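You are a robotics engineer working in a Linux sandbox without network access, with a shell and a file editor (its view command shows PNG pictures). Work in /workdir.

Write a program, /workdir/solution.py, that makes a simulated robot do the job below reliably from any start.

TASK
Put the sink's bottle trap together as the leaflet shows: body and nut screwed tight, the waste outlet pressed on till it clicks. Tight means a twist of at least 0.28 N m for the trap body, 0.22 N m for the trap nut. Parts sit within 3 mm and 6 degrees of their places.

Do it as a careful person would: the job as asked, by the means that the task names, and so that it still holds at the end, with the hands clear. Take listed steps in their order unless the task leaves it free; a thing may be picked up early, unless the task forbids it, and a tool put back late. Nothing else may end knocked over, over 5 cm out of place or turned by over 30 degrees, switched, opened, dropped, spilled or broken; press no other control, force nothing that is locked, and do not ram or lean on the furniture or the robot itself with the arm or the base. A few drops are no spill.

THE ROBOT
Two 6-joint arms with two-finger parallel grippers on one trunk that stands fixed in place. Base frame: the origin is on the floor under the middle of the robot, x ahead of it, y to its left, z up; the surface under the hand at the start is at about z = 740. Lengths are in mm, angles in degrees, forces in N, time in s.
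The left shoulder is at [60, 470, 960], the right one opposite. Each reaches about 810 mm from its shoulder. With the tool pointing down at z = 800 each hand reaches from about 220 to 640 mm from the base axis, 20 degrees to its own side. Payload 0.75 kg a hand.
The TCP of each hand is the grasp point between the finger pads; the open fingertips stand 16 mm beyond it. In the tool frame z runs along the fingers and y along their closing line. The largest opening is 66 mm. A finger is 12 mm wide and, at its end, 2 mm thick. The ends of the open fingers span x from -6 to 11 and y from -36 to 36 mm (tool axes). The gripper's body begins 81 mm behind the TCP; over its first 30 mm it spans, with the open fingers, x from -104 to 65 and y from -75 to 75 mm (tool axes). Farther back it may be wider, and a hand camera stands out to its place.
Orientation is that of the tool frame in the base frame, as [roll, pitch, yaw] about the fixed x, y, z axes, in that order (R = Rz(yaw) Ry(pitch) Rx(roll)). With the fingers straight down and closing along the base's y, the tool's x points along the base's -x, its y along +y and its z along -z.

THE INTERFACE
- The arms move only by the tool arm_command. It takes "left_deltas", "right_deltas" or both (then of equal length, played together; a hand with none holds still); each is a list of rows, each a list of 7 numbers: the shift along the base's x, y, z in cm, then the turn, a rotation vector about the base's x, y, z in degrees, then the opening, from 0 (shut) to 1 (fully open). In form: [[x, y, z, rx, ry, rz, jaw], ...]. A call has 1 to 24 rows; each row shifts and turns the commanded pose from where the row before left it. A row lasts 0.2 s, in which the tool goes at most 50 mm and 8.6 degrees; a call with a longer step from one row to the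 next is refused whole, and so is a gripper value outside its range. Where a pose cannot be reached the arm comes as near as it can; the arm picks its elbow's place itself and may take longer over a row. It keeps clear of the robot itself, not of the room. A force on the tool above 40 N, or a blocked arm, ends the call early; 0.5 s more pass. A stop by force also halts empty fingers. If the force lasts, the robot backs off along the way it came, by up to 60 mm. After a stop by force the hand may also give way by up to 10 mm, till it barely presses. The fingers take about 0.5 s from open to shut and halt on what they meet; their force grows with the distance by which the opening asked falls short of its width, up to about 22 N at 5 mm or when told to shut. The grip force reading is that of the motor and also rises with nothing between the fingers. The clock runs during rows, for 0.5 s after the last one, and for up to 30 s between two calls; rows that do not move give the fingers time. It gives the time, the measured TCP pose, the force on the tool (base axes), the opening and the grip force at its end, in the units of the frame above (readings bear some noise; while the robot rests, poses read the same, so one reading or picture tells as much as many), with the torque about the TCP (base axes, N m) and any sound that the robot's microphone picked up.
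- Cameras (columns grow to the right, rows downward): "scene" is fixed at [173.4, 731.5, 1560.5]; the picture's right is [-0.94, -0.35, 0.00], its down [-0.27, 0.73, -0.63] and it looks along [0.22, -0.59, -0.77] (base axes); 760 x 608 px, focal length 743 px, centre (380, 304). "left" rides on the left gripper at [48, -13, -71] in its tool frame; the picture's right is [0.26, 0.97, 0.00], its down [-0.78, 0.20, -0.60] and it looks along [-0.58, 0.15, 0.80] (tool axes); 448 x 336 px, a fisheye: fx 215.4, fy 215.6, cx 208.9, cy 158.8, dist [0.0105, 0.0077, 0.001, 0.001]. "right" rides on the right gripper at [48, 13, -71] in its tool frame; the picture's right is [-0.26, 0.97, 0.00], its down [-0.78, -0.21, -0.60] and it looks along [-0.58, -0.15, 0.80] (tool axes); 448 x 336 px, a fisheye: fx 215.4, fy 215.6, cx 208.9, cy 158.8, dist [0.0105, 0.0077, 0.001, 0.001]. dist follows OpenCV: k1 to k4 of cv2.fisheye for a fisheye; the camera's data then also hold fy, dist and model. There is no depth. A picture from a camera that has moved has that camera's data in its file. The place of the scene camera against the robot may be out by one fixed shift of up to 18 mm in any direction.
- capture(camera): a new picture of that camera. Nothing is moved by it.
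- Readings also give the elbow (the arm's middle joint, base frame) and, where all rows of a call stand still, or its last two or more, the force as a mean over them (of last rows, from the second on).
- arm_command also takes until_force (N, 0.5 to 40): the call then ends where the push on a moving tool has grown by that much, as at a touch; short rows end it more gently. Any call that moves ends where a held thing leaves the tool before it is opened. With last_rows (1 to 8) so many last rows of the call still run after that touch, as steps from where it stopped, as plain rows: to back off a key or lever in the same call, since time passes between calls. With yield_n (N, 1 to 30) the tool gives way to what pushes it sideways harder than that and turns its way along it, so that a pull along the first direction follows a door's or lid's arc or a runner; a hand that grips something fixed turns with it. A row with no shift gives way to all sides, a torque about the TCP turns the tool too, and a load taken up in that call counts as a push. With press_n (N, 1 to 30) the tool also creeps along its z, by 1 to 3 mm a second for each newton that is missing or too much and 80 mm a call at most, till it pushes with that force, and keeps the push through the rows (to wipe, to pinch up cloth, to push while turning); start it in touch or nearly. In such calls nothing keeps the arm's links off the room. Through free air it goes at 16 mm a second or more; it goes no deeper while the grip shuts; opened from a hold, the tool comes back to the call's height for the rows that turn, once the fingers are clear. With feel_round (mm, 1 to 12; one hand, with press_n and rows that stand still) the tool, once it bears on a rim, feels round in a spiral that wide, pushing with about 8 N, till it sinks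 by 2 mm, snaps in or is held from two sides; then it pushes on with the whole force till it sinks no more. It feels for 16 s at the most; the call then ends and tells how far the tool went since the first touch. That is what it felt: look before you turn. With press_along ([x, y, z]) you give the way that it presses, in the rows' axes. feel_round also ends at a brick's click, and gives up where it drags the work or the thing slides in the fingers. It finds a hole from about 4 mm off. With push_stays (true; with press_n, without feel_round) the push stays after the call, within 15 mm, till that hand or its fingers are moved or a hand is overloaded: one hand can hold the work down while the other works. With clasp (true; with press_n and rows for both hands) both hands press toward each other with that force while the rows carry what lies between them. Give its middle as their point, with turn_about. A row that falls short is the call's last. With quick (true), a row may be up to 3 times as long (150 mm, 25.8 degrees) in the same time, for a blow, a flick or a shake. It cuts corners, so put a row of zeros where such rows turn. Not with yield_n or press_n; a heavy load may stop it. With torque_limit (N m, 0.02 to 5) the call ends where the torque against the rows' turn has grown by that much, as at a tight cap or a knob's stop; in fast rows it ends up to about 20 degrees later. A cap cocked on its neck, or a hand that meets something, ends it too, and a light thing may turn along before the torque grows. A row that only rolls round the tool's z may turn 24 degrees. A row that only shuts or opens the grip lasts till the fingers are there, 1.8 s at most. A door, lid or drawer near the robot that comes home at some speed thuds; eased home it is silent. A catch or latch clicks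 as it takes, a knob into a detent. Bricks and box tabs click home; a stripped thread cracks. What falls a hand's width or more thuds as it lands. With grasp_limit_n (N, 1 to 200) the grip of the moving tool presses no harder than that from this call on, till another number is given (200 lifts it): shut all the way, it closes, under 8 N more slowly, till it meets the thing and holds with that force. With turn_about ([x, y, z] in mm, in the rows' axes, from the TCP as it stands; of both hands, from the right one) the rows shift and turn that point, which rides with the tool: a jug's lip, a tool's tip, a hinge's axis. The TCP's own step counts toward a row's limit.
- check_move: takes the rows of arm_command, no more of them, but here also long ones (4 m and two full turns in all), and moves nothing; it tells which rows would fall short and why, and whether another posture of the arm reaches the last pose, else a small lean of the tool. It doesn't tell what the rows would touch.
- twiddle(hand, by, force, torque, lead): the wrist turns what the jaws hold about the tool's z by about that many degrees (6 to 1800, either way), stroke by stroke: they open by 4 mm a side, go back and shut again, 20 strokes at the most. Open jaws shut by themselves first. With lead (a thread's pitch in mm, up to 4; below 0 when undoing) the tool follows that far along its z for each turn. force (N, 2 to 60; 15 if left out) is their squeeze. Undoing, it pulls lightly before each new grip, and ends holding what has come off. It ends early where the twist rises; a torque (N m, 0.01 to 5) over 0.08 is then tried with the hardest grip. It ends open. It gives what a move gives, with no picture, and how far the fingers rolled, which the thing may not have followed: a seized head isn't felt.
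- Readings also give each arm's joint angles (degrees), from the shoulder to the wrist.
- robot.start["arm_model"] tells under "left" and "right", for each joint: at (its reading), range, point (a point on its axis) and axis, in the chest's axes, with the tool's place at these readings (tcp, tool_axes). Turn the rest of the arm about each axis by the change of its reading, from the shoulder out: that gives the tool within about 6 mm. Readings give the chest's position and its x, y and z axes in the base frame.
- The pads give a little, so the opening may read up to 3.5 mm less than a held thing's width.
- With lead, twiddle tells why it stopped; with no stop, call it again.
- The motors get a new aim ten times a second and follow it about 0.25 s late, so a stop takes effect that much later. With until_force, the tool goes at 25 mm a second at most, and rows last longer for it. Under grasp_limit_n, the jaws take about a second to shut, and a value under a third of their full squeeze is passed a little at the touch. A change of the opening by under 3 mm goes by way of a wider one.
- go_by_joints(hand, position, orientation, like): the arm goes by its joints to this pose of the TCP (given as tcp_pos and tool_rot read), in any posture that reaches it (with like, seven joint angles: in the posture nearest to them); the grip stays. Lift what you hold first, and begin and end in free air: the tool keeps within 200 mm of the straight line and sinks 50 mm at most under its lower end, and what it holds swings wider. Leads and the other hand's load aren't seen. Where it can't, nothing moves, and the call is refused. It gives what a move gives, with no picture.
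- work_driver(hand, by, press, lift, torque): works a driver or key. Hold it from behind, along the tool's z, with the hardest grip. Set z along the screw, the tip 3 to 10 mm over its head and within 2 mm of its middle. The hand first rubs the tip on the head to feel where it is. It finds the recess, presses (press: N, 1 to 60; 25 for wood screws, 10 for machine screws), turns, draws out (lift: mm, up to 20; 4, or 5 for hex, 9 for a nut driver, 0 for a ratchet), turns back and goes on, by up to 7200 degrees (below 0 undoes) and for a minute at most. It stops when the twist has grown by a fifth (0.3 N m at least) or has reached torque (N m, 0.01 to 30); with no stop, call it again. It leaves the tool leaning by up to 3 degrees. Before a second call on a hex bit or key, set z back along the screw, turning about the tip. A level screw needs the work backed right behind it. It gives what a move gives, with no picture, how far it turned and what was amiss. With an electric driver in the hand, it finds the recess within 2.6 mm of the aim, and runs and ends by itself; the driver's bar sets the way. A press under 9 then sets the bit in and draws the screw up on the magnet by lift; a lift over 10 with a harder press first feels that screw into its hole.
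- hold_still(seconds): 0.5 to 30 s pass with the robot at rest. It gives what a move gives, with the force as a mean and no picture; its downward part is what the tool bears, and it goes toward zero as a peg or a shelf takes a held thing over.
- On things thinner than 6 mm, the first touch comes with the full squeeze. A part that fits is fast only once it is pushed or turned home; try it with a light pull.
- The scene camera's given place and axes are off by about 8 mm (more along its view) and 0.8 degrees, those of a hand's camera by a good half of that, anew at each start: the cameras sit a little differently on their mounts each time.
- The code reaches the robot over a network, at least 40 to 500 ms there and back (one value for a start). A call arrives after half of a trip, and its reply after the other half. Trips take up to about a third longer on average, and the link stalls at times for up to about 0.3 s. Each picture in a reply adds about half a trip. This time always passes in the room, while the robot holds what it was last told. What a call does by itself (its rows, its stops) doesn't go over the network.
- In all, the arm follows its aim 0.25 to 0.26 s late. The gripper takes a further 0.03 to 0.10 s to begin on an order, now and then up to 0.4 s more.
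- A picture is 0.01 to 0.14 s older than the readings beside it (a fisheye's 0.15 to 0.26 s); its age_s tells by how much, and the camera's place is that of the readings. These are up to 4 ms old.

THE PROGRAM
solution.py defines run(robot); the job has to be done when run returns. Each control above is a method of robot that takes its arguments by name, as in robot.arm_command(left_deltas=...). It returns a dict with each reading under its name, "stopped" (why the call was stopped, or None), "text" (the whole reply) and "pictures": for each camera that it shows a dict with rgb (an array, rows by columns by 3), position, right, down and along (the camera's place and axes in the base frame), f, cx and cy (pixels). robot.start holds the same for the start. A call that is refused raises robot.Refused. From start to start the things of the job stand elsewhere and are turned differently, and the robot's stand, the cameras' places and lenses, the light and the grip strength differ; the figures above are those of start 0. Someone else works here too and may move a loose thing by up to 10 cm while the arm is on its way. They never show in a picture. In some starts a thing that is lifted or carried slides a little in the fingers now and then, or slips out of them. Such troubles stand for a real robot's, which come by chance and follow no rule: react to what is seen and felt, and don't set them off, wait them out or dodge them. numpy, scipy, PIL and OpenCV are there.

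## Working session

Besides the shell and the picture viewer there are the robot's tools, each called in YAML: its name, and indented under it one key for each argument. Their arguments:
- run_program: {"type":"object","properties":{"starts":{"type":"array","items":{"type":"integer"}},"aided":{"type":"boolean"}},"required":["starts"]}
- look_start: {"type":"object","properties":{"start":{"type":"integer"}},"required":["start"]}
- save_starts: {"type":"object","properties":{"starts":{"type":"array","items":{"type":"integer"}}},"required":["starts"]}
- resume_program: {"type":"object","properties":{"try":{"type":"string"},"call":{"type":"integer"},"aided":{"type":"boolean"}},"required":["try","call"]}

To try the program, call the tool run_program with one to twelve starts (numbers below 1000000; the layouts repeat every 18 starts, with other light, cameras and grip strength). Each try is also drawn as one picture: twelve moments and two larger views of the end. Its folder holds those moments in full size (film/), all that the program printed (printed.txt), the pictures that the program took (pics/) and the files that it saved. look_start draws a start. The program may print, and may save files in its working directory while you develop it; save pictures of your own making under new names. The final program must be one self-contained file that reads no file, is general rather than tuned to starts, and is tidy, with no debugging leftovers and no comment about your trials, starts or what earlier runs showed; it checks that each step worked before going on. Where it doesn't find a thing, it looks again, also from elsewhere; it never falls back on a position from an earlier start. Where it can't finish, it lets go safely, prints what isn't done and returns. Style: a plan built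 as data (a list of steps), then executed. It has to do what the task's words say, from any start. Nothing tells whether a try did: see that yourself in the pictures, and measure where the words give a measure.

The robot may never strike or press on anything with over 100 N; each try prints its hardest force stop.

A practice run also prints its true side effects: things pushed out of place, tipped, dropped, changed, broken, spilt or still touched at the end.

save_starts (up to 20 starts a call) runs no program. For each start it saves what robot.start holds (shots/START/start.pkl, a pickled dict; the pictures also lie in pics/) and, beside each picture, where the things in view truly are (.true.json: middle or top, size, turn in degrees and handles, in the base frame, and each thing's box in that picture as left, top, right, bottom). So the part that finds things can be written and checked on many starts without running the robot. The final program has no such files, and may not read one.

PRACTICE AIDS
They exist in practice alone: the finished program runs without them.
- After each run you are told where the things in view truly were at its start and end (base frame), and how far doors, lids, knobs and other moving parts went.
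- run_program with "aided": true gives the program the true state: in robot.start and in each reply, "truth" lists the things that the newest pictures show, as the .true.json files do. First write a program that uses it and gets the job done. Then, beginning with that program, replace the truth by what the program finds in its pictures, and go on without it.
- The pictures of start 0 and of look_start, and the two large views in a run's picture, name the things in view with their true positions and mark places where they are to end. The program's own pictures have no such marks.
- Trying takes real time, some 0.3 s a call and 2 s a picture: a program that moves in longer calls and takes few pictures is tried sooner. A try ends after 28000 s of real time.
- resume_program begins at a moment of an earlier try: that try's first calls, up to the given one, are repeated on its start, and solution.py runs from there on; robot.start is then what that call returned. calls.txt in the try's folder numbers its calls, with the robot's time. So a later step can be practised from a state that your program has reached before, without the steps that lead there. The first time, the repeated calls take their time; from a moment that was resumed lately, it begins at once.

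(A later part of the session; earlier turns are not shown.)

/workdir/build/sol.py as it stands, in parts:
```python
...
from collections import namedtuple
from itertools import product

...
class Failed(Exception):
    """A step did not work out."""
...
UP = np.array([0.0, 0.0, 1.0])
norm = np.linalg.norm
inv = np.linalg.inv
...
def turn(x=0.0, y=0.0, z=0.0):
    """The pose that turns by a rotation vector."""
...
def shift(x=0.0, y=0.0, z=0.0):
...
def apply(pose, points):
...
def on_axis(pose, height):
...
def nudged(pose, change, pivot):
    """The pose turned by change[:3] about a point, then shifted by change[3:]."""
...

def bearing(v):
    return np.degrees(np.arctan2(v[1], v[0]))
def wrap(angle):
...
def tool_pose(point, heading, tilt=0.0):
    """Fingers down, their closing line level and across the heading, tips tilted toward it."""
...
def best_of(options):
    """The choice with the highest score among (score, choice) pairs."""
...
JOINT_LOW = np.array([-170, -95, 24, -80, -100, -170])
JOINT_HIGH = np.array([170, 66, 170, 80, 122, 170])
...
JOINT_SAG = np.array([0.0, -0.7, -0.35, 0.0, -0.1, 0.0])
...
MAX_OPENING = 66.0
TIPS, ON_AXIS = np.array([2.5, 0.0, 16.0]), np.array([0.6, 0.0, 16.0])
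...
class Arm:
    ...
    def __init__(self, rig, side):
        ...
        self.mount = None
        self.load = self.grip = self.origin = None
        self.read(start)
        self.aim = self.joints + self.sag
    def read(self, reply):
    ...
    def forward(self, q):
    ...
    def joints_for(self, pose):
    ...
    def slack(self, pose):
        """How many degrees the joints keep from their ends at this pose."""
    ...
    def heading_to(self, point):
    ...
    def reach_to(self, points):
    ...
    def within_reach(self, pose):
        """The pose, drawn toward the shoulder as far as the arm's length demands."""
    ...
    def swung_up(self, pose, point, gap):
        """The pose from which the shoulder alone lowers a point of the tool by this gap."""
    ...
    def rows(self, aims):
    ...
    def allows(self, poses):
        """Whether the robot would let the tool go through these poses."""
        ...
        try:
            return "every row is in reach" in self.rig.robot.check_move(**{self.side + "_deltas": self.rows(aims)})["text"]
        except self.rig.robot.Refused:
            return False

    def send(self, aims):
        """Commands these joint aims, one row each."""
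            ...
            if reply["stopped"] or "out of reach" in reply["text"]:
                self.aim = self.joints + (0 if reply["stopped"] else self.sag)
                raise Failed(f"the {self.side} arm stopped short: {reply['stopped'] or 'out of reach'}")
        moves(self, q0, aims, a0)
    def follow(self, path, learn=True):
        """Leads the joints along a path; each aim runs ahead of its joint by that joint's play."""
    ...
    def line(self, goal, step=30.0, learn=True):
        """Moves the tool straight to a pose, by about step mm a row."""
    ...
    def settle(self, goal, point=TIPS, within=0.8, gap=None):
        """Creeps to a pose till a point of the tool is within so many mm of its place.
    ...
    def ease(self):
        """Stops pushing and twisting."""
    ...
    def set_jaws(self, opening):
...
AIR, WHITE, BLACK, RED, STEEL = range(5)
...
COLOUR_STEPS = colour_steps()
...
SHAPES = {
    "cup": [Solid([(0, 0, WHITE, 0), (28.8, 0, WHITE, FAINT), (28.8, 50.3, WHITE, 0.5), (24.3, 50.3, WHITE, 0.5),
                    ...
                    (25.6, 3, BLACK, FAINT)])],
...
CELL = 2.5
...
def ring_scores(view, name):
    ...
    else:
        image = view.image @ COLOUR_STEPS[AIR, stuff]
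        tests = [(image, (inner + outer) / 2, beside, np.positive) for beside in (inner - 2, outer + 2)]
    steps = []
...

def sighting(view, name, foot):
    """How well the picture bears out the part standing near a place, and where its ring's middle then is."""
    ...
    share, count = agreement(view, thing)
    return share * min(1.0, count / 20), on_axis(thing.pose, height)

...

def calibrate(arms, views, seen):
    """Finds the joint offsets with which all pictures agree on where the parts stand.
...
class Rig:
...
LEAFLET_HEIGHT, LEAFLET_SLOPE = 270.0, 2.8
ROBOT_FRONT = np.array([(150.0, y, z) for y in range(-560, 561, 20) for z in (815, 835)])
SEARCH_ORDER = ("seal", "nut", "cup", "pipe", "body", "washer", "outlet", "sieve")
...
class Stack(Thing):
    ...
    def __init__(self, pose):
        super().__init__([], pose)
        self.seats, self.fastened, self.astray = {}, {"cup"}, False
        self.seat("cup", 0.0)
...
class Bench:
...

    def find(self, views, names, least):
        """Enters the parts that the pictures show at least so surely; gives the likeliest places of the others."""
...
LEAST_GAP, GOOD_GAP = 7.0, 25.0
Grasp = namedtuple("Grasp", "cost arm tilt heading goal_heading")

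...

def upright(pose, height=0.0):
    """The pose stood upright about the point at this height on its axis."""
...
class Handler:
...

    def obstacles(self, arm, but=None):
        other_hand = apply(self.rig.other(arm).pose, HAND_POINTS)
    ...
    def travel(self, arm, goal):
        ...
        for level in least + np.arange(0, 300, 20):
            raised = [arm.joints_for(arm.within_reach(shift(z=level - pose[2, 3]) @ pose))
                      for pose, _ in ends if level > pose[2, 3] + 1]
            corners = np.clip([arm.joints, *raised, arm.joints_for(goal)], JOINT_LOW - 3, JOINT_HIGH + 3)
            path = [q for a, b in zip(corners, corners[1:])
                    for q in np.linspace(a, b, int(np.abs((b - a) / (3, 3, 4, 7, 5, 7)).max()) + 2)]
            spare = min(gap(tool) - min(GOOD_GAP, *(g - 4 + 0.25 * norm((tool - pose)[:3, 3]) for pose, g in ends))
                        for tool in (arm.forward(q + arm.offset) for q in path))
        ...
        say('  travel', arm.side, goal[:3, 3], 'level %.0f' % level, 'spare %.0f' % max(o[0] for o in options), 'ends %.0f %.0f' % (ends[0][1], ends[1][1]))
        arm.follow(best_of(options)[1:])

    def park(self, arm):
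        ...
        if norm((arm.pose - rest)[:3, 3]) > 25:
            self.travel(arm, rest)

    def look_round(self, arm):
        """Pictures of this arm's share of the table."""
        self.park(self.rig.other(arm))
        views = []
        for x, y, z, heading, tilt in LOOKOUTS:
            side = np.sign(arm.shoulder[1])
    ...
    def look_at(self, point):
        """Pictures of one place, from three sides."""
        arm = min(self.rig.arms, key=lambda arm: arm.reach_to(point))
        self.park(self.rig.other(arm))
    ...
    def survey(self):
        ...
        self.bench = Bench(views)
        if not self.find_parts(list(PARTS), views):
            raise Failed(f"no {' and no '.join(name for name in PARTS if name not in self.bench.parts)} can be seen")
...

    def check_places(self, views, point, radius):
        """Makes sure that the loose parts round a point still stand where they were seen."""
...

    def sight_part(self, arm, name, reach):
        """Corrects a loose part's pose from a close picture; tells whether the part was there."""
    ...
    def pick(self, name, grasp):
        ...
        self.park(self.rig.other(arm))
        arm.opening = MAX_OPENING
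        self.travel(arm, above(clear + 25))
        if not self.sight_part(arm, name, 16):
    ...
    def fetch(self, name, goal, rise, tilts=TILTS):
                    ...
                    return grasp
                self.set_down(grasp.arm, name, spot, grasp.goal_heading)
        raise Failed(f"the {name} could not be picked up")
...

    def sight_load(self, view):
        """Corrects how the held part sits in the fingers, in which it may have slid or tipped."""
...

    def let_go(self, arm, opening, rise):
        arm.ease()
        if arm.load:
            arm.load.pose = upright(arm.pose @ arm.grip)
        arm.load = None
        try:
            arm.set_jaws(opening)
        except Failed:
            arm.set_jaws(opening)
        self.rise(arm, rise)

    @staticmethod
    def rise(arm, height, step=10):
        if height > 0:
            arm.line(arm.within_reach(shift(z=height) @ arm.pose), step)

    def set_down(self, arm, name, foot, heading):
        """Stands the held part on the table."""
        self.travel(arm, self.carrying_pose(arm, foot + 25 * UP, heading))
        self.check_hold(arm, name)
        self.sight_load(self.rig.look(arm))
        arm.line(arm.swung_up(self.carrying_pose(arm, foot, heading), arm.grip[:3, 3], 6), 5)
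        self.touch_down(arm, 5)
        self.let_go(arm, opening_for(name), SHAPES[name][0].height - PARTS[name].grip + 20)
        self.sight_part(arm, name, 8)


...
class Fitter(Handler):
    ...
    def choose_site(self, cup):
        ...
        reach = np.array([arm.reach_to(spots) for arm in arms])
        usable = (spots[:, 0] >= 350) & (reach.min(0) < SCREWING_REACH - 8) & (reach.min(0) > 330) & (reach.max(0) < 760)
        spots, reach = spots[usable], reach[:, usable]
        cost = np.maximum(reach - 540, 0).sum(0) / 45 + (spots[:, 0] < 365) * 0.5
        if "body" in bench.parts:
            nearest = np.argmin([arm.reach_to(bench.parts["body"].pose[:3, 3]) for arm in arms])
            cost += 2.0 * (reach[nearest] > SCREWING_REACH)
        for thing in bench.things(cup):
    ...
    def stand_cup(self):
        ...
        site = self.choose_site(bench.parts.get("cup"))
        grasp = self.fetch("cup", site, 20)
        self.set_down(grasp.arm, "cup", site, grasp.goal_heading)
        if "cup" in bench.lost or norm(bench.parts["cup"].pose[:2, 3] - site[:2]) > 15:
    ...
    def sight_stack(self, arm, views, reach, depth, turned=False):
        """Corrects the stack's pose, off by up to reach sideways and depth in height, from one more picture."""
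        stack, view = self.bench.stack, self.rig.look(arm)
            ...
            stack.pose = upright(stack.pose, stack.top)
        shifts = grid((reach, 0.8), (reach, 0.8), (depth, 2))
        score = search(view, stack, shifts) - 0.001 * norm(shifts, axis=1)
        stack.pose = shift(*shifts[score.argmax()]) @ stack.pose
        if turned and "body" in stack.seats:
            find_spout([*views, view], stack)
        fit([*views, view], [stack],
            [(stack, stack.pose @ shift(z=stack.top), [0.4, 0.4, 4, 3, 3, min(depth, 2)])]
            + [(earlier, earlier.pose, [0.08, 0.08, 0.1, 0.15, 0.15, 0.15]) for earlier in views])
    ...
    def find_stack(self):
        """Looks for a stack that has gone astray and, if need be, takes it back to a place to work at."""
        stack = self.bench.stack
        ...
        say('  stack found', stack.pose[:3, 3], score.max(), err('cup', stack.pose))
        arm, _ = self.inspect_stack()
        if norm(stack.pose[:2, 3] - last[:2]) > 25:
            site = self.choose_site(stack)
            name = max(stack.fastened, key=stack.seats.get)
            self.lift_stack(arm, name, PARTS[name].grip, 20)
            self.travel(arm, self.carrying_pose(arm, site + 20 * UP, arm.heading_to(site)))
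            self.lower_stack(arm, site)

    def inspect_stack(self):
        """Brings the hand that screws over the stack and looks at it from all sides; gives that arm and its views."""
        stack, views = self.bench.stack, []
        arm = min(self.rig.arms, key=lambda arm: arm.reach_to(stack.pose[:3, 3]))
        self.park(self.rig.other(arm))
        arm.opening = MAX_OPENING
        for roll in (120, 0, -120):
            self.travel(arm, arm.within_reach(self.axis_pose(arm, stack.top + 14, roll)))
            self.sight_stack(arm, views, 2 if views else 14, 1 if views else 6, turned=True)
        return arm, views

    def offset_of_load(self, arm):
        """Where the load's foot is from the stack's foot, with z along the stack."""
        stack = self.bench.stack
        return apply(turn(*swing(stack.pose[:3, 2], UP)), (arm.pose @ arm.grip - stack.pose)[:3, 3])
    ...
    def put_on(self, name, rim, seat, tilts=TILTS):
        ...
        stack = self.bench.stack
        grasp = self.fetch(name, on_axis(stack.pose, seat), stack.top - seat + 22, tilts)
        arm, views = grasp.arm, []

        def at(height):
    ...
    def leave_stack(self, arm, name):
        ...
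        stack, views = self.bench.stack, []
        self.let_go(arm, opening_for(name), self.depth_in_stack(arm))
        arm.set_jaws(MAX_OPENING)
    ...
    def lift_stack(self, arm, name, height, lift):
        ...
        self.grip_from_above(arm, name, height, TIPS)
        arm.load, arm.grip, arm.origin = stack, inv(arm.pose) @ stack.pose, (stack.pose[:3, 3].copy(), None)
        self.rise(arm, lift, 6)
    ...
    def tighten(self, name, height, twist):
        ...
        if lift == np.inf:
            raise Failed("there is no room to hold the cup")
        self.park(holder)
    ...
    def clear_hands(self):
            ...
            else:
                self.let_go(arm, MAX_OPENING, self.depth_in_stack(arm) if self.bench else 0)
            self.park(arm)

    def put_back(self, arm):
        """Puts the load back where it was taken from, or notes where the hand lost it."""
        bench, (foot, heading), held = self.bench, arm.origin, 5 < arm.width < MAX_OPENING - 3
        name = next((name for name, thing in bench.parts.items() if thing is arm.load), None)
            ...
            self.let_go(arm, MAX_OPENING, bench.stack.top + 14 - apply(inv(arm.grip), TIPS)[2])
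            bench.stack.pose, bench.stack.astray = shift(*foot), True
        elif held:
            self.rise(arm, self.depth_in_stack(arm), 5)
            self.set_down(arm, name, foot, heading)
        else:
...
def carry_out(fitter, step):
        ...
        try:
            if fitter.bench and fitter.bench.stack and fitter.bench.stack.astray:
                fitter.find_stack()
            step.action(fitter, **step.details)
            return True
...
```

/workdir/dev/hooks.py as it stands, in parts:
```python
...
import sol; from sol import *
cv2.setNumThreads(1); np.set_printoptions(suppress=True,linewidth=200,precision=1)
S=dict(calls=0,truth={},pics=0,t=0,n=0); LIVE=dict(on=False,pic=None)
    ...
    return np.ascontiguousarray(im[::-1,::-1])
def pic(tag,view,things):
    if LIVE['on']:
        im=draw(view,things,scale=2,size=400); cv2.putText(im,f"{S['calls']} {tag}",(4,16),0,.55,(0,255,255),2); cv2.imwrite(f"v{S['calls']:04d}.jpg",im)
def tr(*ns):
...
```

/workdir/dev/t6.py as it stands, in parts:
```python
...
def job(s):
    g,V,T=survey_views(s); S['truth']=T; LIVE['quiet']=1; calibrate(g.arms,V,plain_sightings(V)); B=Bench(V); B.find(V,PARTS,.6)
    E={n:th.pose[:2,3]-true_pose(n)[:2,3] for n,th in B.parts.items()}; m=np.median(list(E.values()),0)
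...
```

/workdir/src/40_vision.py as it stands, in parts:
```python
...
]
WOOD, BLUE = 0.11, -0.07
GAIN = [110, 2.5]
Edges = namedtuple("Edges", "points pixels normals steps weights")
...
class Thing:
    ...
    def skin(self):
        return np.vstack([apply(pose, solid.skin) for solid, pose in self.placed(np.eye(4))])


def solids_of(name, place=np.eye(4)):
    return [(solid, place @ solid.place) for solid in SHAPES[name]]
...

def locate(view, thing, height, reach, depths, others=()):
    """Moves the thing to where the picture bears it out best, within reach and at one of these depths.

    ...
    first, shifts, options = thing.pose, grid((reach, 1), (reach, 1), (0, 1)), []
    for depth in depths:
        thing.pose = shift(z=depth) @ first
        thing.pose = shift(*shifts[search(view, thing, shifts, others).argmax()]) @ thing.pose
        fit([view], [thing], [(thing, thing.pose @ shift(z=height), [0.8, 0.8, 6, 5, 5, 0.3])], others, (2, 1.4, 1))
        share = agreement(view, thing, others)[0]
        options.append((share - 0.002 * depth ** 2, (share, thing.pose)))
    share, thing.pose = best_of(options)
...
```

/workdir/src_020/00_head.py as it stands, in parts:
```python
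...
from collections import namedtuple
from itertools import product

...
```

```bash
cd /workdir && python3 - <<'E'
import sys; sys.path.insert(0,'dev')
from ed import *
# ---- geometry
sub('10','''def bearing(v):''','''def lean_of(pose):
    return np.degrees(np.arccos(np.clip(pose[2, 2], -1, 1)))


def bearing(v):''')
# ---- arm
sub('20','''        self.load = self.grip = self.origin = None
''','''        self.load = self.grip = self.span = self.origin = None
        self.adrift = True
''')
sub('20','''                self.aim = self.joints + (0 if reply["stopped"] else self.sag)
''','''                self.aim, self.adrift = self.joints + (0 if reply["stopped"] else self.sag), True
''')
sub('20','''        try:
            return "every row is in reach" in self.rig.robot.check_move(**{self.side + "_deltas": self.rows(aims)})["text"]
        except self.rig.robot.Refused:
            return False
''','''        try:
            reply = self.rig.robot.check_move(**{self.side + "_deltas": self.rows(aims)})
        except self.rig.robot.Refused:
            return False
        return "every row is in reach" in reply["text"]

    def restate_aim(self):
        """Gives the robot the aim as a whole pose; rows are only steps, and a stop changes what they start from."""
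        pose = self.forward(self.aim)
        angles = Rotation.from_matrix(pose[:3, :3]).as_euler("xyz", degrees=True)
        with suppress(self.rig.robot.Refused):
            self.read(self.rig.robot.go_by_joints(hand=self.side, position=pose[:3, 3].tolist(),
                                                  orientation=angles.tolist(), like=np.insert(self.aim, 2, 0).tolist()))
            self.adrift, self.sag = False, JOINT_SAG.copy()
''')
sub('00','from itertools','from contextlib import suppress\nfrom itertools')
# ---- parts
open('src/32_parts.py','w').write('''# grip: height of the fingertips on the part; width: its width there; waist: the same two for turning it over;
# ahead: how far beyond the stack it is held for the camera to see past it;
# ring: inner and outer radius, height and stuff of the ring by which it is spotted;
# falls: lean and spin of each way in which it can lie.
Part = namedtuple("Part", "grip width waist ahead ring falls")
ON_SIDE_OR_HEAD = [(90, 0), (180, 0)]
PARTS = {
    "cup": Part(38, 57, (38, 57), 0, (21.8, 24.3, 65.8, WHITE), ON_SIDE_OR_HEAD),
    "seal": Part(-1.5, 57.5, None, -20, (25.6, 29.2, 2, BLACK), []),
    "body": Part(72, 38.7, (76, 38.7), 42, (16.4, 19.9, 83.8, WHITE), [(93, 78), (93, -78), (180, 0)]),
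    "pipe": Part(72, 30.8, (62, 30.8), 20, (13.6, 15.8, 99.5, WHITE), ON_SIDE_OR_HEAD),
    "washer": Part(2, 38.3, None, 10, (16.4, 19.8, 5, RED), []),
    "nut": Part(9, 47.5, (13, 47.5), 22, (16.6, 24.3, 23.4, WHITE), ON_SIDE_OR_HEAD),
    "outlet": Part(35, 59, (39, 58.5), 25, (24.9, 29.5, 42, STEEL), [(77, 0), (180, 0)]),
    "sieve": Part(28, 12.6, (12, 43), 12, (19.8, 21.8, 16, STEEL), [(88, 0), (127, 0)]),
}
''')
# ---- vision
sub('40','WOOD, BLUE = 0.11, -0.07\nGAIN = [110, 2.5]','WOOD, BLUE, REDNESS = 0.11, -0.07, 0.07')
sub('40','GAIN[0]','110'); sub('40','GAIN[1]','2.5')
sub('40','[(thing, thing.pose @ shift(z=height), [0.8, 0.8, 6, 5, 5, 0.3])], others, (2, 1.4, 1))','[(thing, pivot, [0.8, 0.8, 6, 5, 5, 0.3])], others, (2, 1.4, 1))')
sub('40','        fit([view], [thing], [(thing, pivot','        pivot = shift(*on_axis(thing.pose, height))\n        fit([view], [thing], [(thing, pivot')
sub('40','def locate(view, thing, height, reach, depths, others=()):','def locate(view, thing, height, reach, depth, others=()):')
sub('40','within reach and at one of these depths','by up to reach sideways and depth in height')
sub('40','''    for depth in depths:
        thing.pose = shift(z=depth) @ first''','''    for rise in grid((depth, 2))[:, 0]:
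        thing.pose = shift(z=rise) @ first''')
sub('40','share - 0.002 * depth ** 2','share - 0.07 * (rise / max(depth, 6)) ** 2')
sub('40','''def solids_of(''','''    def lay(self, floor):
        """Lays it, turned as it is, on the floor with its middle over this point."""
        middle = on_axis(self.pose, self.solids[0][0].middle)
        self.pose = shift(*floor - np.r_[middle[:2], self.skin()[:, 2].min()]) @ self.pose


def solids_of(''')
sub('40','''self.placed(np.eye(4))])


    def lay''','''self.placed(np.eye(4))])

    def lay''')
# ---- spotting
sub('45','''        image = view.image @ COLOUR_STEPS[AIR, stuff]
''','''        image = 400 * view.redness if stuff == RED else view.image @ COLOUR_STEPS[AIR, stuff]
''')
sub('45','''def sighting(view''','''def has_colour(view, name, thing):
    """Whether the picture is red at the thing if, and only if, that part is."""
    red = np.percentile(sample(view.redness, view.pixels(thing.skin()[None])), 80) > REDNESS
    return red == (PARTS[name].ring[3] == RED)


def sighting(view''')
sub('45','return share * min(1.0, count / 20), on_axis','return share * min(1.0, count / 20) * has_colour(view, name, thing), on_axis')
sub('45','''def calibrate(''','''def recognise(views, name, floor, others):
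    """(how sure, pose) for the way of standing or lying near this point in which close pictures show the part."""
    thing, shifts, found = Thing(solids_of(name), None), grid((26, 2), (26, 2), (0, 1)), []
    ways = [(0, 0, lift) for lift in ((0, STICKS - TRAY_FLOOR) if name == "seal" else (0,))]
    for lean, spin, lift in ways + [(*fall, 0) for fall in PARTS[name].falls]:
        guesses = []
        for heading in range(0, 360, 10 if lean % 180 or name == "body" else 360):
            thing.pose = turn(z=heading) @ turn(y=lean) @ turn(z=spin)
            thing.lay(floor + (lift + 1.5) * UP)
            score = sum(search(view, thing, shifts, others, 2) for view in views)
            guesses.append((score.max(), shift(*shifts[score.argmax()]) @ thing.pose))
        for _, thing.pose in sorted(guesses, key=lambda guess: -guess[0])[:4]:
            copies, pivot = [copy(view) for view in views], shift(*on_axis(thing.pose, SHAPES[name][0].middle))
            fit(copies, [thing], [(thing, pivot, [2, 2, 6, 4, 4, 2])]
                + [(view, view.pose, [0.2, 0.2, 0.2, 0.5, 0.5, 0.5]) for view in copies], others)
            seen = [(*agreement(view, thing, others), has_colour(view, name, thing)) for view in copies]
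            found.append((np.prod(seen, 1).sum() / (np.sum(seen, 0)[1] + 5) + 0.02 * (lean == 0), thing.pose))
    #D say('  recognise', name, sorted({(int(100 * s), round(lean_of(p), -1)) for s, p in found})[:-6:-1], tr(name)); thing.pose = best_of(found); [pic('rec', v, [thing], k) for k, v in enumerate(views[::-1])]
    return max(found, key=lambda guess: guess[0])


def calibrate(''')
sub('00','from itertools','from copy import copy\nfrom itertools')
sub('dev/hooks.py','def pic(tag,view,things):','def pic(tag,view,things,k=0):')
sub('dev/hooks.py','''f"v{S['calls']:04d}.jpg"''','''f"v{S['calls']-k:04d}.jpg"''')
sub('dev/hooks.py','precision=1)','precision=1,legacy="1.25")')
# ---- bench
sub('55','''ROBOT_FRONT = np.array([(150.0, y, z) for y in range(-560, 561, 20) for z in (815, 835)])''','''ROBOT_FRONT = np.array(list(product((60, 115, 168), range(-560, 561, 20), (790, 815, 838))))''')
sub('55','self.seats, self.fastened, self.astray = {}, {"cup"}, False','self.seats, self.fastened = {}, {"cup"}\n        self.astray = self.in_the_way = False')
between('55','    def find(self',None,'''    def free_spots(self, name):
        """Level points where this part can stand well away from the others."""
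        spots = self.level_spots(SHAPES[name][0].radius + 8)
        for thing in self.things(self.parts[name]):
            spots = spots[norm(spots[:, None, :2] - thing.skin()[::3, :2], axis=2).min(1) > 75]
        return spots

    def vacant(self):
        """The cells of the table on which no known thing stands."""
        gaps = [norm(FLOOR[..., :2] - thing.pose[:2, 3], axis=2) for thing in self.things()]
        return self.table * (np.min(gaps, 0, initial=np.inf) > 35)

    def standing_places(self, views, name):
        """(how sure, foot) of the places where the pictures may show the part standing, the surest first."""
        solid = 1.0 if name in ("seal", "washer") else 1.15 - cv2.blur(sum(ground_shares(views)), (13, 13))
        return sorted(candidates(views, name, self.vacant() * solid), key=lambda candidate: -candidate[0])

    def strange_places(self, views):
        """The places where all pictures show something that is neither table nor tray nor a known thing."""
        views = [copy(view) for view in views]
        for view in views:
            view.clear = view.clear.copy()
            for thing in self.things():
                view.hide(thing.skin()[::5])
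        warmth = np.array([from_above(view, view.warmth, 20) for view in views])
        strange = ((warmth < WOOD) & (warmth > BLUE)).sum(0) / (np.isfinite(warmth).sum(0) + 0.5)
        score = cv2.GaussianBlur(self.vacant() * strange ** 2, (0, 0), 12 / CELL)
        #D say('  strange', [(p[:2], round(score[cell_of(p)], 2)) for p in best_cells(score, 4)]); cv2.imwrite('strange%d.png' % S['calls'], np.dstack([score, strange, self.table * 0.3])[::-1, ::-1] * 255)
        return list(best_cells(score - 0.2, 3))

    def find_standing(self, views):
        """Enters the parts that the pictures plainly show standing."""
        for name in SEARCH_ORDER:
            for sure, foot in self.standing_places(views, name)[:1]:
                #D say('  find', name, '%.2f' % sure, foot, err(name, foot))
                if sure > 0.64:
                    foot = foot + STICKS * UP if name == "seal" else self.floor_at(foot)
                    self.parts[name] = Thing(solids_of(name), shift(*foot))
        if "body" in self.parts:
            body = self.parts["body"]
            find_spout(sorted(views, key=lambda view: norm(on_axis(view.pose, 200) - body.pose[:3, 3]))[:6], body)
''')
E
python3 - <<'E'
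import sys; sys.path.insert(0,'dev')
from ed import *
between('60','Grasp = namedtuple','def upright','''ON_PAD = np.array([2.5, 0.0, 11.0])
# height: where on the part's axis it is held; pad: the point of the tool that goes there; width: the part's there.
Grasp = namedtuple("Grasp", "arm height pad width tilt heading")


def standing_grasp(arm, name, tilt, heading):
    height = PARTS[name].grip + (6 * np.sin(np.radians(tilt)) if name == "washer" else 0)
    return Grasp(arm, height, ON_AXIS if name in ("body", "nut") else TIPS, PARTS[name].width, tilt, heading)


def holding_pose(grasp, pose):
    """The tool pose that holds a part with this pose."""
    return tool_pose(on_axis(pose, grasp.height), grasp.heading, grasp.tilt) @ shift(*-grasp.pad)


def opening_for(width):
    return np.clip(width + 18, 45, MAX_OPENING)


def effort(arm, low, rise, width, obstacles):
    """What it costs to bring the open hand down to a pose, the last rise of it straight; inf if it can't be done."""
    high = shift(z=rise) @ low
    q, raised = arm.joints_for(low), arm.joints_for(high)
    if min(arm.slack(low), arm.slack(high)) <= 0 or min(abs(q[4]), np.sign(q[4]) * raised[4]) < 13:
        return np.inf
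    gap = min(clearance(arm.within_reach(shift(z=z) @ low), opening_for(width), obstacles) for z in range(0, 160, 25))
    if gap < LEAST_GAP:
        return np.inf
    return abs(q[5]) / 70 + max(0, GOOD_GAP - gap) ** 2 / 60 + max(0, 42 - raised[2]) / 12 + (q[4] < 0)


def cheapest_first(options):
    """The possible choices among (cost, choice) pairs."""
    return [choice for cost, choice in sorted(options, key=lambda option: option[0]) if cost < np.inf]


''')
sub('60','''            raised = [arm.joints_for(arm.within_reach(shift(z=level - pose[2, 3]) @ pose))
                      for pose, _ in ends if level > pose[2, 3] + 1]
            corners = np.clip([arm.joints, *raised, arm.joints_for(goal)], JOINT_LOW - 3, JOINT_HIGH + 3)
            path = [q for a, b in zip(corners, corners[1:])
                    for q in np.linspace(a, b, int(np.abs((b - a) / (3, 3, 4, 7, 5, 7)).max()) + 2)]
''','''            up, down = ([arm.joints_for(arm.within_reach(shift(z=z) @ pose))
                         for z in np.arange(level - pose[2, 3], 3, -60)] for pose, _ in ends)
            corners = np.clip([arm.joints, *up[::-1], *down, arm.joints_for(goal)], JOINT_LOW - 3, JOINT_HIGH + 3)
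            path = [q for a, b in zip(corners, corners[1:])
                    for q in np.linspace(a, b, int(np.abs((b - a) / (3, 3, 4, 7, 5, 7)).max()) + 2)[1:]]
''')
sub('60','''        arm.follow(best_of(options)[1:])
''','''        if max(spare for spare, _ in options) < -17:
            raise Failed(f"the {arm.side} hand has no free way")
        arm.follow(best_of(options))
''')
sub('60','''            self.travel(arm, rest)
''','''            self.travel(arm, rest)
        if arm.adrift:
            arm.restate_aim()
''')
sub('60','''        self.park(self.rig.other(arm))
        views = []
        for x, y, z''','''        self.park(self.rig.other(arm))
        arm.opening, views = MAX_OPENING, []
        for x, y, z''')
sub('60','''        views = []
        for turned in (-50, 0, 50):''','''        arm.opening, views = MAX_OPENING, []
        for turned in (-50, 0, 50):''')
between('60','''        if not self.find_parts(list(PARTS)''','    def check_places','''        self.bench.find_standing(views)
        for name in SEARCH_ORDER:
            if name not in self.bench.parts and not self.find_part(name, views):
                raise Failed(f"the {name} can't be seen")

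    def find_part(self, name, views):
        """Looks closely at the places where these pictures may show a part; tells whether it is at one of them."""
        bench, tried = self.bench, []
        standing = bench.standing_places(views, name)[:3]
        for place in ([foot for sure, foot in standing if sure > 0.6] + bench.strange_places(views)
                      + [foot for sure, foot in standing if sure > 0.42]):
            if all(norm(place - other) > 20 for other in tried):
                tried.append(place)
                close = self.look_at(place)
                sure, pose = recognise(close, name, bench.floor_at(place), bench.things()) if close else (0, None)
                if sure > 0.55:
                    bench.parts[name] = Thing(solids_of(name), pose)
                    bench.lost.pop(name, None)
                    return True
        return False

    def find_again(self, name):
        """Looks for a lost part, first round its last place, then all over the table."""
        near = self.look_at(self.bench.lost[name])
        if not (near and self.find_part(name, near)
                or self.find_part(name, [view for arm in self.rig.arms for view in self.look_round(arm)])):
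            raise Failed(f"the {name} can't be seen")

''')
between('60','    def sight_part','    def sight_load','''    def sight_part(self, arm, name, reach, depth):
        """Corrects a loose part's pose from a close picture; tells whether the part was there."""
        view, known = self.rig.look(arm), self.bench.parts[name]
        thing, height = Thing(known.solids, known.pose), PARTS[name].ring[2]
        share = locate(view, thing, height, reach, depth, self.bench.things(known)) * has_colour(view, name, thing)
        #D say('  sight', name, 'moved', on_axis(thing.pose, height) - on_axis(known.pose, height), err(name, thing.pose), 'q %.2f %d' % (share, agreement(view, thing)[1])); pic(name, view, [thing])
        if share > (0.42 if PARTS[name].ring[3] == STEEL else 0.5):
            known.pose = thing.pose
        else:
            self.bench.lose(name, known.pose[:3, 3])
        return name in self.bench.parts

    def goal_headings(self, name, goal, rise, tilts):
        """For each arm and tilt that can lower the part onto a goal by rise: (cost, heading) of the best way."""
        obstacles = self.bench.obstacles(self.bench.parts[name])
        obstacles, found = obstacles[norm(obstacles[:, :2] - goal[:2], axis=1) > 35], {}
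        for arm, tilt in product(self.rig.arms, tilts):
            ways = [standing_grasp(arm, name, tilt, arm.heading_to(goal) + turned) for turned in range(-60, 61, 20)]
            found[arm, tilt] = min((effort(arm, holding_pose(way, shift(*goal)), rise, way.width, obstacles),
                                    way.heading) for way in ways)
        return {key: best for key, best in found.items() if best[0] < np.inf}

    def grasps(self, name, foot, goals):
        """(grasp, heading at the goal) of the ways, best first, to take a part from this foot to one of these goals."""
        bench, options = self.bench, []
        obstacles, clear = bench.obstacles(bench.parts[name]), SHAPES[name][0].height - PARTS[name].grip + 25
        for (arm, tilt), (cost, goal_heading) in goals.items():
            headings = arm.heading_to(foot) + np.arange(-160, 161, 16)
            if name == "seal" and foot[2] > bench.floor_at(foot)[2] + 6:
                sticks = bench.tray_headings[int(bench.tray[cell_of(foot)]) - 1]
                headings = headings[np.abs(wrap(2 * (headings - sticks))) < 50]
            if name == "body":
                headings = headings[np.abs(wrap(headings - bearing(bench.parts[name].pose[:, 0]))) < 115]
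            for grasp in (standing_grasp(arm, name, tilt, heading) for heading in headings):
                take = effort(arm, holding_pose(grasp, shift(*foot)), clear, grasp.width, obstacles)
                options.append((take + cost + tilt / 10, (grasp, goal_heading)))
        #D say('  grasps', np.round(sorted(o[0] for o in options)[:1], 1))
        return cheapest_first(options)

    def allowed(self, grasp, pose):
        """Whether the robot would let a hand down to this grasp, with some room to spare toward its body."""
        arm, low = grasp.arm, holding_pose(grasp, pose)
        self.park(self.rig.other(arm))
        return arm.allows([arm.within_reach(shift(z=150) @ low), shift(z=40) @ low, low, shift(x=-6) @ low])

    def pick(self, name, grasp):
        """Picks a part up; tells whether it still was where the grasp was planned."""
        arm, thing = grasp.arm, self.bench.parts[name]
        clear = thing.skin()[:, 2].max() - apply(holding_pose(grasp, thing.pose), TIPS)[2]

        def above(gap):
            return shift(z=gap) @ holding_pose(grasp, thing.pose)

        #D say('  grasp', name, arm.side, 'tilt %d heading %.0f' % grasp[-2:], tr(name))
        self.park(self.rig.other(arm))
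        arm.opening = MAX_OPENING
        self.travel(arm, above(clear + 25))
        if not self.sight_part(arm, name, 16, 6):
            return False
        arm.opening = opening_for(grasp.width)
        arm.line(above(clear + 8), 8)
        arm.settle(above(clear + 8), within=1.5)
        if not self.sight_part(arm, name, 4, 2):
            return False
        arm.line(above(1), 5)
        arm.settle(above(0))
        arm.set_jaws(0)
        #D say('  shut', name, arm.width, 'miss', (arm.pose - above(0))[:3, 3], 'F', arm.force)
        arm.load, arm.grip, arm.span, arm.origin = thing, inv(arm.pose) @ thing.pose, grasp.width, thing.pose
        arm.grip[1, 3] -= on_axis(arm.grip, grasp.height)[1]
        self.check_hold(arm, name)
        arm.line(above(15), 5)
        self.check_hold(arm, name)
        return True

    @staticmethod
    def check_hold(arm, name):
        if abs(arm.width - arm.span) > 3.5:
            raise Failed(f"the {name} is not in the fingers")

    def fetch(self, name, goal, rise, tilts=TILTS):
        """Gets a part into a hand that can lower it onto the goal by rise; gives that arm and its heading there."""
        for _ in range(8):
            if name in self.bench.lost:
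                self.find_again(name)
            pose = self.bench.parts[name].pose
            if lean_of(pose) > 20:
                self.move_part(name, self.ways_to_stand_up(name))
                continue
            goals = self.goal_headings(name, goal, rise, tilts)
            way = next((way for way in self.grasps(name, pose[:3, 3], goals)[:15] if self.allowed(way[0], pose)), None)
            if not way:
                self.move_part(name, self.stopovers(name, goals))
            elif self.pick(name, way[0]):
                return way[0].arm, way[1]
        raise Failed(f"the {name} could not be picked up")

    def move_part(self, name, ways):
        """Moves a part on the table in the first of these ways, (grasp, its new pose), that the robot allows."""
        pose, stack = self.bench.parts[name].pose, self.bench.stack
        for grasp, goal in islice(ways, 25):
            if self.allowed(grasp, pose):
                #D say('  move', name, 'to', goal[:3, 3], 'lean %.0f to %.0f' % (lean_of(pose), lean_of(goal)))
                if self.pick(name, grasp):
                    self.set_down(grasp.arm, name, goal)
                return
        if stack and norm((pose - stack.pose)[:2, 3]) < 170:
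            stack.in_the_way = True
        raise Failed(f"no hand can get at the {name}")

    def handy_spots(self, name):
        """Free spots for a part, those that both hands reach best first."""
        spots = self.bench.free_spots(name)
        reach = np.max([arm.reach_to(spots) for arm in self.rig.arms], 0)
        return spots[np.argsort(reach + 500 * (spots[:, 0] < 290))][:400:8]

    def stopovers(self, name, goals):
        """The ways to move a standing part to a spot from which it can be taken to one of these goals."""
        pose = upright(self.bench.parts[name].pose)
        for spot in self.handy_spots(name):
            ways = self.grasps(name, pose[:3, 3], self.goal_headings(name, spot, 20, TILTS))
            if ways and self.grasps(name, spot, goals):
                for grasp, heading in ways[:15]:
                    yield grasp, nudged(pose, np.r_[0, 0, heading - grasp.heading, spot - pose[:3, 3]], pose[:3, 3])

    def ways_to_stand_up(self, name):
        """The ways to turn a fallen part a quarter toward upright, then those to lay it where that is easier."""
        thing, (height, width) = self.bench.parts[name], PARTS[name].waist
        obstacles, spots, lean = self.bench.obstacles(thing), self.handy_spots(name), lean_of(thing.pose)
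        by = lean if lean < 100 else 90
        turned = range(0, 360, 30) if lean > 160 else (0,)
        quarter = [(*pair, by) for pair in product(turned, (-45, -35, -20))]
        quarter += [(angle + 180, tilt, -by) for angle, tilt in product(turned, (45, 55))]
        for moves in (quarter, product((0, 180), (-30, -15, 0, 15, 30), (0,))):
            takes = []
            for (angle, tilt, change), arm in product(moves, self.rig.arms):
                grasp = Grasp(arm, height, ON_PAD, width, tilt, bearing(thing.pose[:, 2]) + angle)
                takes.append((effort(arm, holding_pose(grasp, thing.pose), 60, width, obstacles), (grasp, angle, change)))
            for grasp, angle, change in cheapest_first(takes):
                arm, grip, puts = grasp.arm, inv(holding_pose(grasp, thing.pose)) @ thing.pose, []
                for spot, heading in product(spots, (-60, -30, 0, 30, 60) if change else (angle - 30, angle + 30)):
                    laid = Thing(thing.solids, tool_pose(spot, arm.heading_to(spot) + heading, grasp.tilt + change) @ grip)
                    laid.lay(spot)
                    cost = effort(arm, laid.pose @ inv(grip), 40, width, obstacles)
                    puts.append((cost + arm.reach_to(spot) / (300 if change == lean else 40), laid.pose))
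                for goal in cheapest_first(puts)[:1]:
                    yield grasp, goal

''')
between('60','    def let_go',None,'''    def let_go(self, arm, opening, rise):
        arm.ease()
        if arm.load:
            arm.load.pose = arm.pose @ arm.grip
        arm.load = None
        arm.set_jaws(opening)
        self.rise(arm, rise)

    @staticmethod
    def rise(arm, height, step=10):
        if height > 0:
            arm.line(arm.within_reach(shift(z=height) @ arm.pose), step)

    def set_down(self, arm, name, pose):
        """Puts the held part on the table with this pose."""
        thing = arm.load
        self.travel(arm, arm.within_reach(shift(z=25) @ pose @ inv(arm.grip)))
        self.sight_load(self.rig.look(arm))
        arm.line(arm.swung_up(pose @ inv(arm.grip), arm.grip[:3, 3], 7), 5)
        self.touch_down(arm, 5)
        self.let_go(arm, arm.width + 18, 0)
        thing.pose = shift(*(thing.pose - pose)[:3, 3]) @ pose
        self.rise(arm, thing.skin()[:, 2].max() + 20 - apply(arm.pose, TIPS)[2])
        arm.set_jaws(MAX_OPENING)
        self.sight_part(arm, name, 8, 4)
''')
# ---- assembly
sub('70','''        usable = (spots[:, 0] >= 350) & (reach.min(0) < SCREWING_REACH - 8) & (reach.min(0) > 330) & (reach.max(0) < 760)
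''','''        near, far = np.sort(reach, 0)
        usable = (spots[:, 0] >= 350) & (near < SCREWING_REACH - 8) & (near > 330) & (far < 760)
        if bench.stack:
            usable &= self.nearest_arm(bench.stack.pose[:3, 3]).reach_to(spots) < SCREWING_REACH
''')
sub('70','''            nearest = np.argmin([arm.reach_to(bench.parts["body"].pose[:3, 3]) for arm in arms])
            cost += 2.0 * (reach[nearest] > SCREWING_REACH)''','''            cost += 2.0 * (self.nearest_arm(bench.parts["body"].pose[:3, 3]).reach_to(spots) > SCREWING_REACH)''')
sub('70','arm = min(self.rig.arms, key=lambda arm: arm.reach_to(stack.pose[:3, 3]))','arm = self.nearest_arm(stack.pose[:3, 3])')
sub('60','arm = min(self.rig.arms, key=lambda arm: arm.reach_to(point))','arm = self.nearest_arm(point)')
sub('60','    def obstacles(self, arm','''    def nearest_arm(self, point):
        return min(self.rig.arms, key=lambda arm: arm.reach_to(point))

    def obstacles(self, arm''')
sub('70','''        grasp = self.fetch("cup", site, 20)
        self.set_down(grasp.arm, "cup", site, grasp.goal_heading)''','''        arm, heading = self.fetch("cup", site, 20)
        self.set_down(arm, "cup", self.carrying_pose(arm, site, heading) @ arm.grip)''')
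sub('70','''        shifts = grid((reach, 0.8), (reach, 0.8), (depth, 2))
        score = search(view, stack, shifts) - 0.001 * norm(shifts, axis=1)
        stack.pose = shift(*shifts[score.argmax()]) @ stack.pose
''','''            locate(view, stack, stack.top, reach, depth)
            stack.pose = upright(stack.pose, stack.top)
        else:
            shifts = grid((reach, 0.8), (reach, 0.8), (depth, 2))
            score = search(view, stack, shifts) - 0.001 * norm(shifts, axis=1)
            stack.pose = shift(*shifts[score.argmax()]) @ stack.pose
''')
sub('70','min(depth, 2)','min(depth, 1)')
between('70','''        arm, _ = self.inspect_stack()
        if norm(stack.pose[:2, 3] - last''','    def inspect_stack','''        self.inspect_stack()
        stack.in_the_way |= norm(stack.pose[:2, 3] - last[:2]) > 25

    def move_stack(self):
        """Carries the stack to a place with more room."""
        stack = self.bench.stack
        stack.in_the_way = False
        site, name = self.choose_site(stack), max(stack.fastened, key=stack.seats.get)
        arm, _ = self.inspect_stack()
        self.lift_stack(arm, name, PARTS[name].grip, 20)
        self.travel(arm, self.carrying_pose(arm, site + 20 * UP, arm.heading_to(site)))
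        self.lower_stack(arm, site)

    def get_ready(self):
        """Sees to a stack that has gone astray or stands in the way."""
        stack = self.bench and self.bench.stack
        if stack and stack.astray:
            self.find_stack()
        if stack and stack.in_the_way:
            self.move_stack()

''')
sub('70','"""Looks for a stack that has gone astray and, if need be, takes it back to a place to work at."""','"""Looks for the stack round its last place."""')
sub('70','''        grasp = self.fetch(name, on_axis(stack.pose, seat), stack.top - seat + 22, tilts)
        arm, views = grasp.arm, []
''','''        arm, heading = self.fetch(name, on_axis(stack.pose, seat), stack.top - seat + 22, tilts)
        views = []
''')
sub('70','grasp.goal_heading','heading',0)
sub('70','self.let_go(arm, opening_for(name), self.depth_in_stack(arm))','self.let_go(arm, PARTS[name].width + 16, self.depth_in_stack(arm))')
sub('70','stack, inv(arm.pose) @ stack.pose, (stack.pose[:3, 3].copy(), None)','stack, inv(arm.pose) @ stack.pose, stack.pose')
sub('70','''            raise Failed("there is no room to hold the cup")''','''            stack.in_the_way = True
            raise Failed("there is no room to hold the cup")''')
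sub('70','''        arm.opening = MAX_OPENING
        self.travel(arm, side_pose''','''        arm.opening, arm.span = MAX_OPENING, PARTS["cup"].width
        self.travel(arm, side_pose''')
sub('70','''                self.let_go(arm, MAX_OPENING, self.depth_in_stack(arm) if self.bench else 0)
''','''                self.let_go(arm, max(arm.opening, arm.width + 16), self.depth_in_stack(arm) if self.bench else 0)
''')
sub('70','bench, (foot, heading), held = self.bench, arm.origin,','bench, foot, held = self.bench, arm.origin[:3, 3],')
sub('70','self.set_down(arm, name, foot, heading)','self.set_down(arm, name, arm.origin)')
sub('70','bench.stack.pose, bench.stack.astray = shift(*foot), True','bench.stack.pose, bench.stack.astray = upright(bench.stack.pose), True')
sub('90','''            if fitter.bench and fitter.bench.stack and fitter.bench.stack.astray:
                fitter.find_stack()
''','''            fitter.get_ready()
''')
E
python3 dev/build.py; python3 dev/lint.py | head -20
```

```text
unused []
unused local plain_sightings name
unused local residuals places
undefined top self
undefined move_part islice
unused local ways_to_stand_up by
unused local sits stack
long [527, 785, 964, 1413, 1417, 1759] lines 1933
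```

```bash
cd /workdir && sed -i 's/from itertools import product/from itertools import islice, product/' src/00_head.py && python3 dev/build.py && cat > dev/drop.py <<'E'
from main import *
def drop(job,name,tilt,turned,spin=0):
    spot=job.handy_spots(name)[3]
    arm,h=job.fetch(name,spot,20)
    P=tool_pose(spot+95*UP,arm.heading_to(spot)+turned,tilt)@turn(z=spin)
    P=shift(z=max(0,765-apply(P,HAND_POINTS)[:,2].min()))@P
    job.travel(arm,P); job.let_go(arm,66,0); job.bench.lose(name,spot); job.park(arm); say('--- dropped',name,tr(name))
def recover(job,name):
    spot=job.bench.lost[name] if name in job.bench.lost else job.bench.floor_at(job.bench.parts[name].pose[:3,3])
    arm,h=job.fetch(name,np.array([380.,0,740]),20); job.set_down(arm,name,arm.origin); say('--- recovered',name,tr(name))
def go(robot,todo):
    def prep(job):
        sol.carry_out(job,PLAN[0]); save(job,1)
        for k,(name,*a) in enumerate(todo):
            if not sol.carry_out(job,Step('d',lambda j:drop(j,name,*a),{})): continue
            S['step']=1; save(job,'d%d'%S['calls'])
            sol.ATTEMPTS=2; sol.carry_out(job,Step('r',lambda j:recover(j,name),{})); sol.ATTEMPTS=4
    main(robot,prep=prep,first=0,last=0)
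E
cat > solution.py <<'E'
import sys; sys.path.insert(0,'/workdir/dev')
from drop import *
def run(robot):
    k=int(os.getcwd().split('start')[-1])
    go(robot,{109:[('cup',80,20),('sieve',85,0)],110:[('body',80,-30),('nut',85,0)],111:[('pipe',75,30),('outlet',80,0)],112:[('body',85,30),('cup',85,-30)]}[k])
E
cd dev; sed -i 's/B.find(V,PARTS,.6)/B.find_standing(V)/' t6.py; time python3 t6.py 2>&1 | cut -c1-90 | tail -13
```

```text
18 missing set() gauge [2.8 0.7] worst 2.5 spout aw 1 trays [ 1.7 -0.7] 0 1.02 [2.7 1.3] 1
19 missing set() gauge [0.2 0.2] worst 2.8 spout aw 1 trays [ 4.3 -0.2] 0 1.02 [ 2.8 -0.7]
21 missing set() gauge [0.2 0.9] worst 2.7 spout aw 1 trays [1.8 1.6] 0 1.02 [ 4.3 -0.9] 0
23 missing set() gauge [1.1 0.1] worst 2.6 spout aw 2 trays [ 0.9 -0.1] -0 1.03 [ 3.4 -0.1
25 missing set() gauge [5.7 1.6] worst 7.2 spout w -9 trays [1.3 0.9] 0 1.02 [0.4 0.4] 1 1
26 missing {'outlet'} gauge [ 6.4 -0.1] worst 1.8 spout aw 3 trays [ 3.1 -7.4] 0 1.14 [-0.
28 missing set() gauge [ 1.8 -0.8] worst 2.1 spout w -2 trays [1.2 0.8] 0 1.02 [2.7 0.3] -
29 missing set() gauge [2.1 0.2] worst 3.5 spout w -1 trays [2.4 1.8] 0 1.02 [ 3.4 -0.2] 0
30 missing set() gauge [5.1 0.9] worst 5.2 spout w -3 trays [-0.6 -0.9] 0 1.02 [ 2.9 -0.9]
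31 missing set() gauge [-6.1  0.2] worst 8.1 spout aw 0 trays [2.7 0.3] -0 1.02 [5.6 2.3] 
34 missing set() gauge [ 2.2 -2.4] worst 4.5 spout aw 2 trays [3.8 0.4] 0 1.02 [2.2 0.4] -
35 missing set() gauge [0.2 0. ] worst 9.4 spout w -2 trays [-0.7 -0. ] 0 1.02 [ 0.8 -0.5]
real	2m9.211s
user	4m12.134s
sys	0m1.139s
```

run_program:
  starts: [109,110,111,112]
  aided: true

```text
start 109: the program ran to its end; ended at 371 s after 220 calls; force stops 0; side effects: none; picture: runs/023_start109/film.png
truly, at the start (base frame, mm): trap cup middle [533.0, 184.0, 773.0], turned -43.0 degrees; black trap seal middle [417.0, 397.0, 754.0], turned -90.0 degrees; inlet pipe middle [381.0, -7.0, 794.0], turned 24.0 degrees; red washer middle [446.0, 150.0, 744.0], turned 102.0 degrees; waste sieve middle [313.0, 151.0, 758.0], turned 167.0 degrees; trap body middle [530.0, 389.0, 786.0], turned -29.0 degrees; trap nut middle [405.0, -157.0, 752.0], turned -154.0 degrees; waste outlet middle [538.0, -178.0, 761.0], turned -175.0 degrees; blue tray middle [482.0, 363.0, 746.0], turned -90.0 degrees; blue tray middle [458.0, -25.0, 746.0], turned -90.0 degrees; bottle trap leaflet middle [748.0, 279.0, 873.0], turned -86.0 degrees
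truly, at the end (base frame, mm): trap cup middle [305.0, 282.0, 773.0], turned 95.0 degrees; inlet pipe middle [381.0, -7.0, 794.0], turned 24.0 degrees; red washer middle [446.0, 150.0, 744.0], turned 102.0 degrees; waste sieve middle [287.0, 22.0, 758.0], turned -134.0 degrees; trap body middle [530.0, 389.0, 786.0], turned -29.0 degrees; trap nut middle [405.0, -157.0, 752.0], turned -154.0 degrees; waste outlet middle [538.0, -178.0, 761.0], turned -175.0 degrees; blue tray middle [482.0, 363.0, 746.0], turned -90.0 degrees
[ WARN:0@190.690] global loadsave.cpp:1063 imwrite_ Unsupported depth image for selected encoder is fallbacked to CV_8U.

start 110: the program ran to its end; ended at 440 s after 237 calls; force stops 0; side effects: none; picture: runs/023_start110/film.png
truly, at the start (base frame, mm): trap cup middle [437.0, 70.0, 773.0], turned -110.0 degrees; black trap seal middle [293.0, 300.0, 754.0], turned -96.0 degrees; inlet pipe middle [515.0, -203.0, 790.0], turned -64.0 degrees; red washer middle [272.0, -5.0, 744.0], turned -63.0 degrees; waste sieve middle [455.0, -26.0, 758.0], turned 35.0 degrees; trap body middle [454.0, 279.0, 786.0], turned -61.0 degrees; trap nut middle [283.0, 75.0, 752.0], turned 158.0 degrees; waste outlet middle [301.0, -224.0, 765.0], turned -158.0 degrees; blue tray middle [354.0, 258.0, 746.0], turned -96.0 degrees; blue tray middle [344.0, -196.0, 746.0], turned -82.0 degrees; bottle trap leaflet middle [643.0, 138.0, 873.0], turned -83.0 degrees
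truly, at the end (base frame, mm): trap cup middle [437.0, 70.0, 773.0], turned -110.0 degrees; black trap seal middle [247.0, 295.0, 752.0], turned -76.0 degrees; inlet pipe middle [515.0, -203.0, 790.0], turned -64.0 degrees; red washer middle [272.0, -5.0, 744.0], turned -63.0 degrees; waste sieve middle [455.0, -26.0, 758.0], turned 35.0 degrees; trap body middle [543.0, -107.0, 765.0], turned -52.0 degrees; trap nut middle [416.0, 309.0, 756.0], turned 40.0 degrees; waste outlet middle [301.0, -224.0, 765.0], turned -158.0 degrees; blue tray middle [320.0, 273.0, 746.0], turned -93.0 degrees; blue tray middle [344.0, -196.0, 746.0], turned -82.0 degrees
[ WARN:0@274.857] global loadsave.cpp:1063 imwrite_ Unsupported depth image for selected encoder is fallbacked to CV_8U.

start 111: the program ran to its end; ended at 372 s after 197 calls; force stops 0; side effects: none; picture: runs/023_start111/film.png
truly, at the start (base frame, mm): trap cup middle [482.0, 104.0, 773.0], turned -96.0 degrees; black trap seal middle [393.0, 350.0, 754.0], turned -90.0 degrees; inlet pipe middle [427.0, -183.0, 790.0], turned 120.0 degrees; red washer middle [343.0, 431.0, 744.0], turned 163.0 degrees; waste sieve middle [529.0, -210.0, 758.0], turned -111.0 degrees; trap body middle [385.0, 98.0, 782.0], turned 59.0 degrees; trap nut middle [552.0, -44.0, 756.0], turned 101.0 degrees; waste outlet middle [579.0, 46.0, 761.0], turned -105.0 degrees; blue tray middle [458.0, -75.0, 746.0], turned -90.0 degrees; blue tray middle [458.0, 315.0, 746.0], turned -90.0 degrees
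truly, at the end (base frame, mm): trap cup middle [482.0, 104.0, 773.0], turned -96.0 degrees; black trap seal middle [393.0, 350.0, 754.0], turned -90.0 degrees; inlet pipe middle [336.0, -275.0, 790.0], turned -24.0 degrees; red washer middle [343.0, 431.0, 744.0], turned 163.0 degrees; waste sieve middle [529.0, -210.0, 758.0], turned -111.0 degrees; trap body middle [385.0, 98.0, 782.0], turned 59.0 degrees; trap nut middle [552.0, -44.0, 756.0], turned 101.0 degrees; waste outlet middle [454.0, -92.0, 765.0], turned -121.0 degrees; blue tray middle [458.0, 315.0, 746.0], turned -90.0 degrees; blue tray middle [458.0, -75.0, 746.0], turned -90.0 degrees
[ WARN:0@222.894] global loadsave.cpp:1063 imwrite_ Unsupported depth image for selected encoder is fallbacked to CV_8U.

start 112: the program ran to its end; ended at 114 s after 54 calls; force stops 0; side effects: none; picture: runs/023_start112/film.png
truly, at the start (base frame, mm): trap cup middle [531.0, 24.0, 773.0], turned 31.0 degrees; black trap seal middle [288.0, 322.0, 754.0], turned -88.0 degrees; inlet pipe middle [513.0, -89.0, 794.0], turned -12.0 degrees; red washer middle [496.0, 129.0, 744.0], turned 94.0 degrees; waste sieve middle [441.0, 25.0, 758.0], turned 137.0 degrees; trap body middle [382.0, 312.0, 786.0], turned -115.0 degrees; trap nut middle [303.0, 95.0, 752.0], turned 19.0 degrees; waste outlet middle [562.0, -194.0, 761.0], turned 106.0 degrees; blue tray middle [354.0, 289.0, 746.0], turned -88.0 degrees; blue tray middle [409.0, -131.0, 746.0], turned -88.0 degrees
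truly, at the end (base frame, mm): black trap seal middle [288.0, 322.0, 754.0], turned -88.0 degrees; inlet pipe middle [513.0, -89.0, 794.0], turned -12.0 degrees; red washer middle [496.0, 129.0, 744.0], turned 94.0 degrees; waste sieve middle [441.0, 25.0, 758.0], turned 137.0 degrees; trap body middle [380.0, 314.0, 786.0], turned -120.0 degrees; trap nut middle [303.0, 95.0, 752.0], turned 19.0 degrees; waste outlet middle [562.0, -194.0, 761.0], turned 106.0 degrees; blue tray middle [354.0, 289.0, 746.0], turned -88.0 degrees; blue tray middle [409.0, -131.0, 746.0], turned -88.0 degrees
crashed
```

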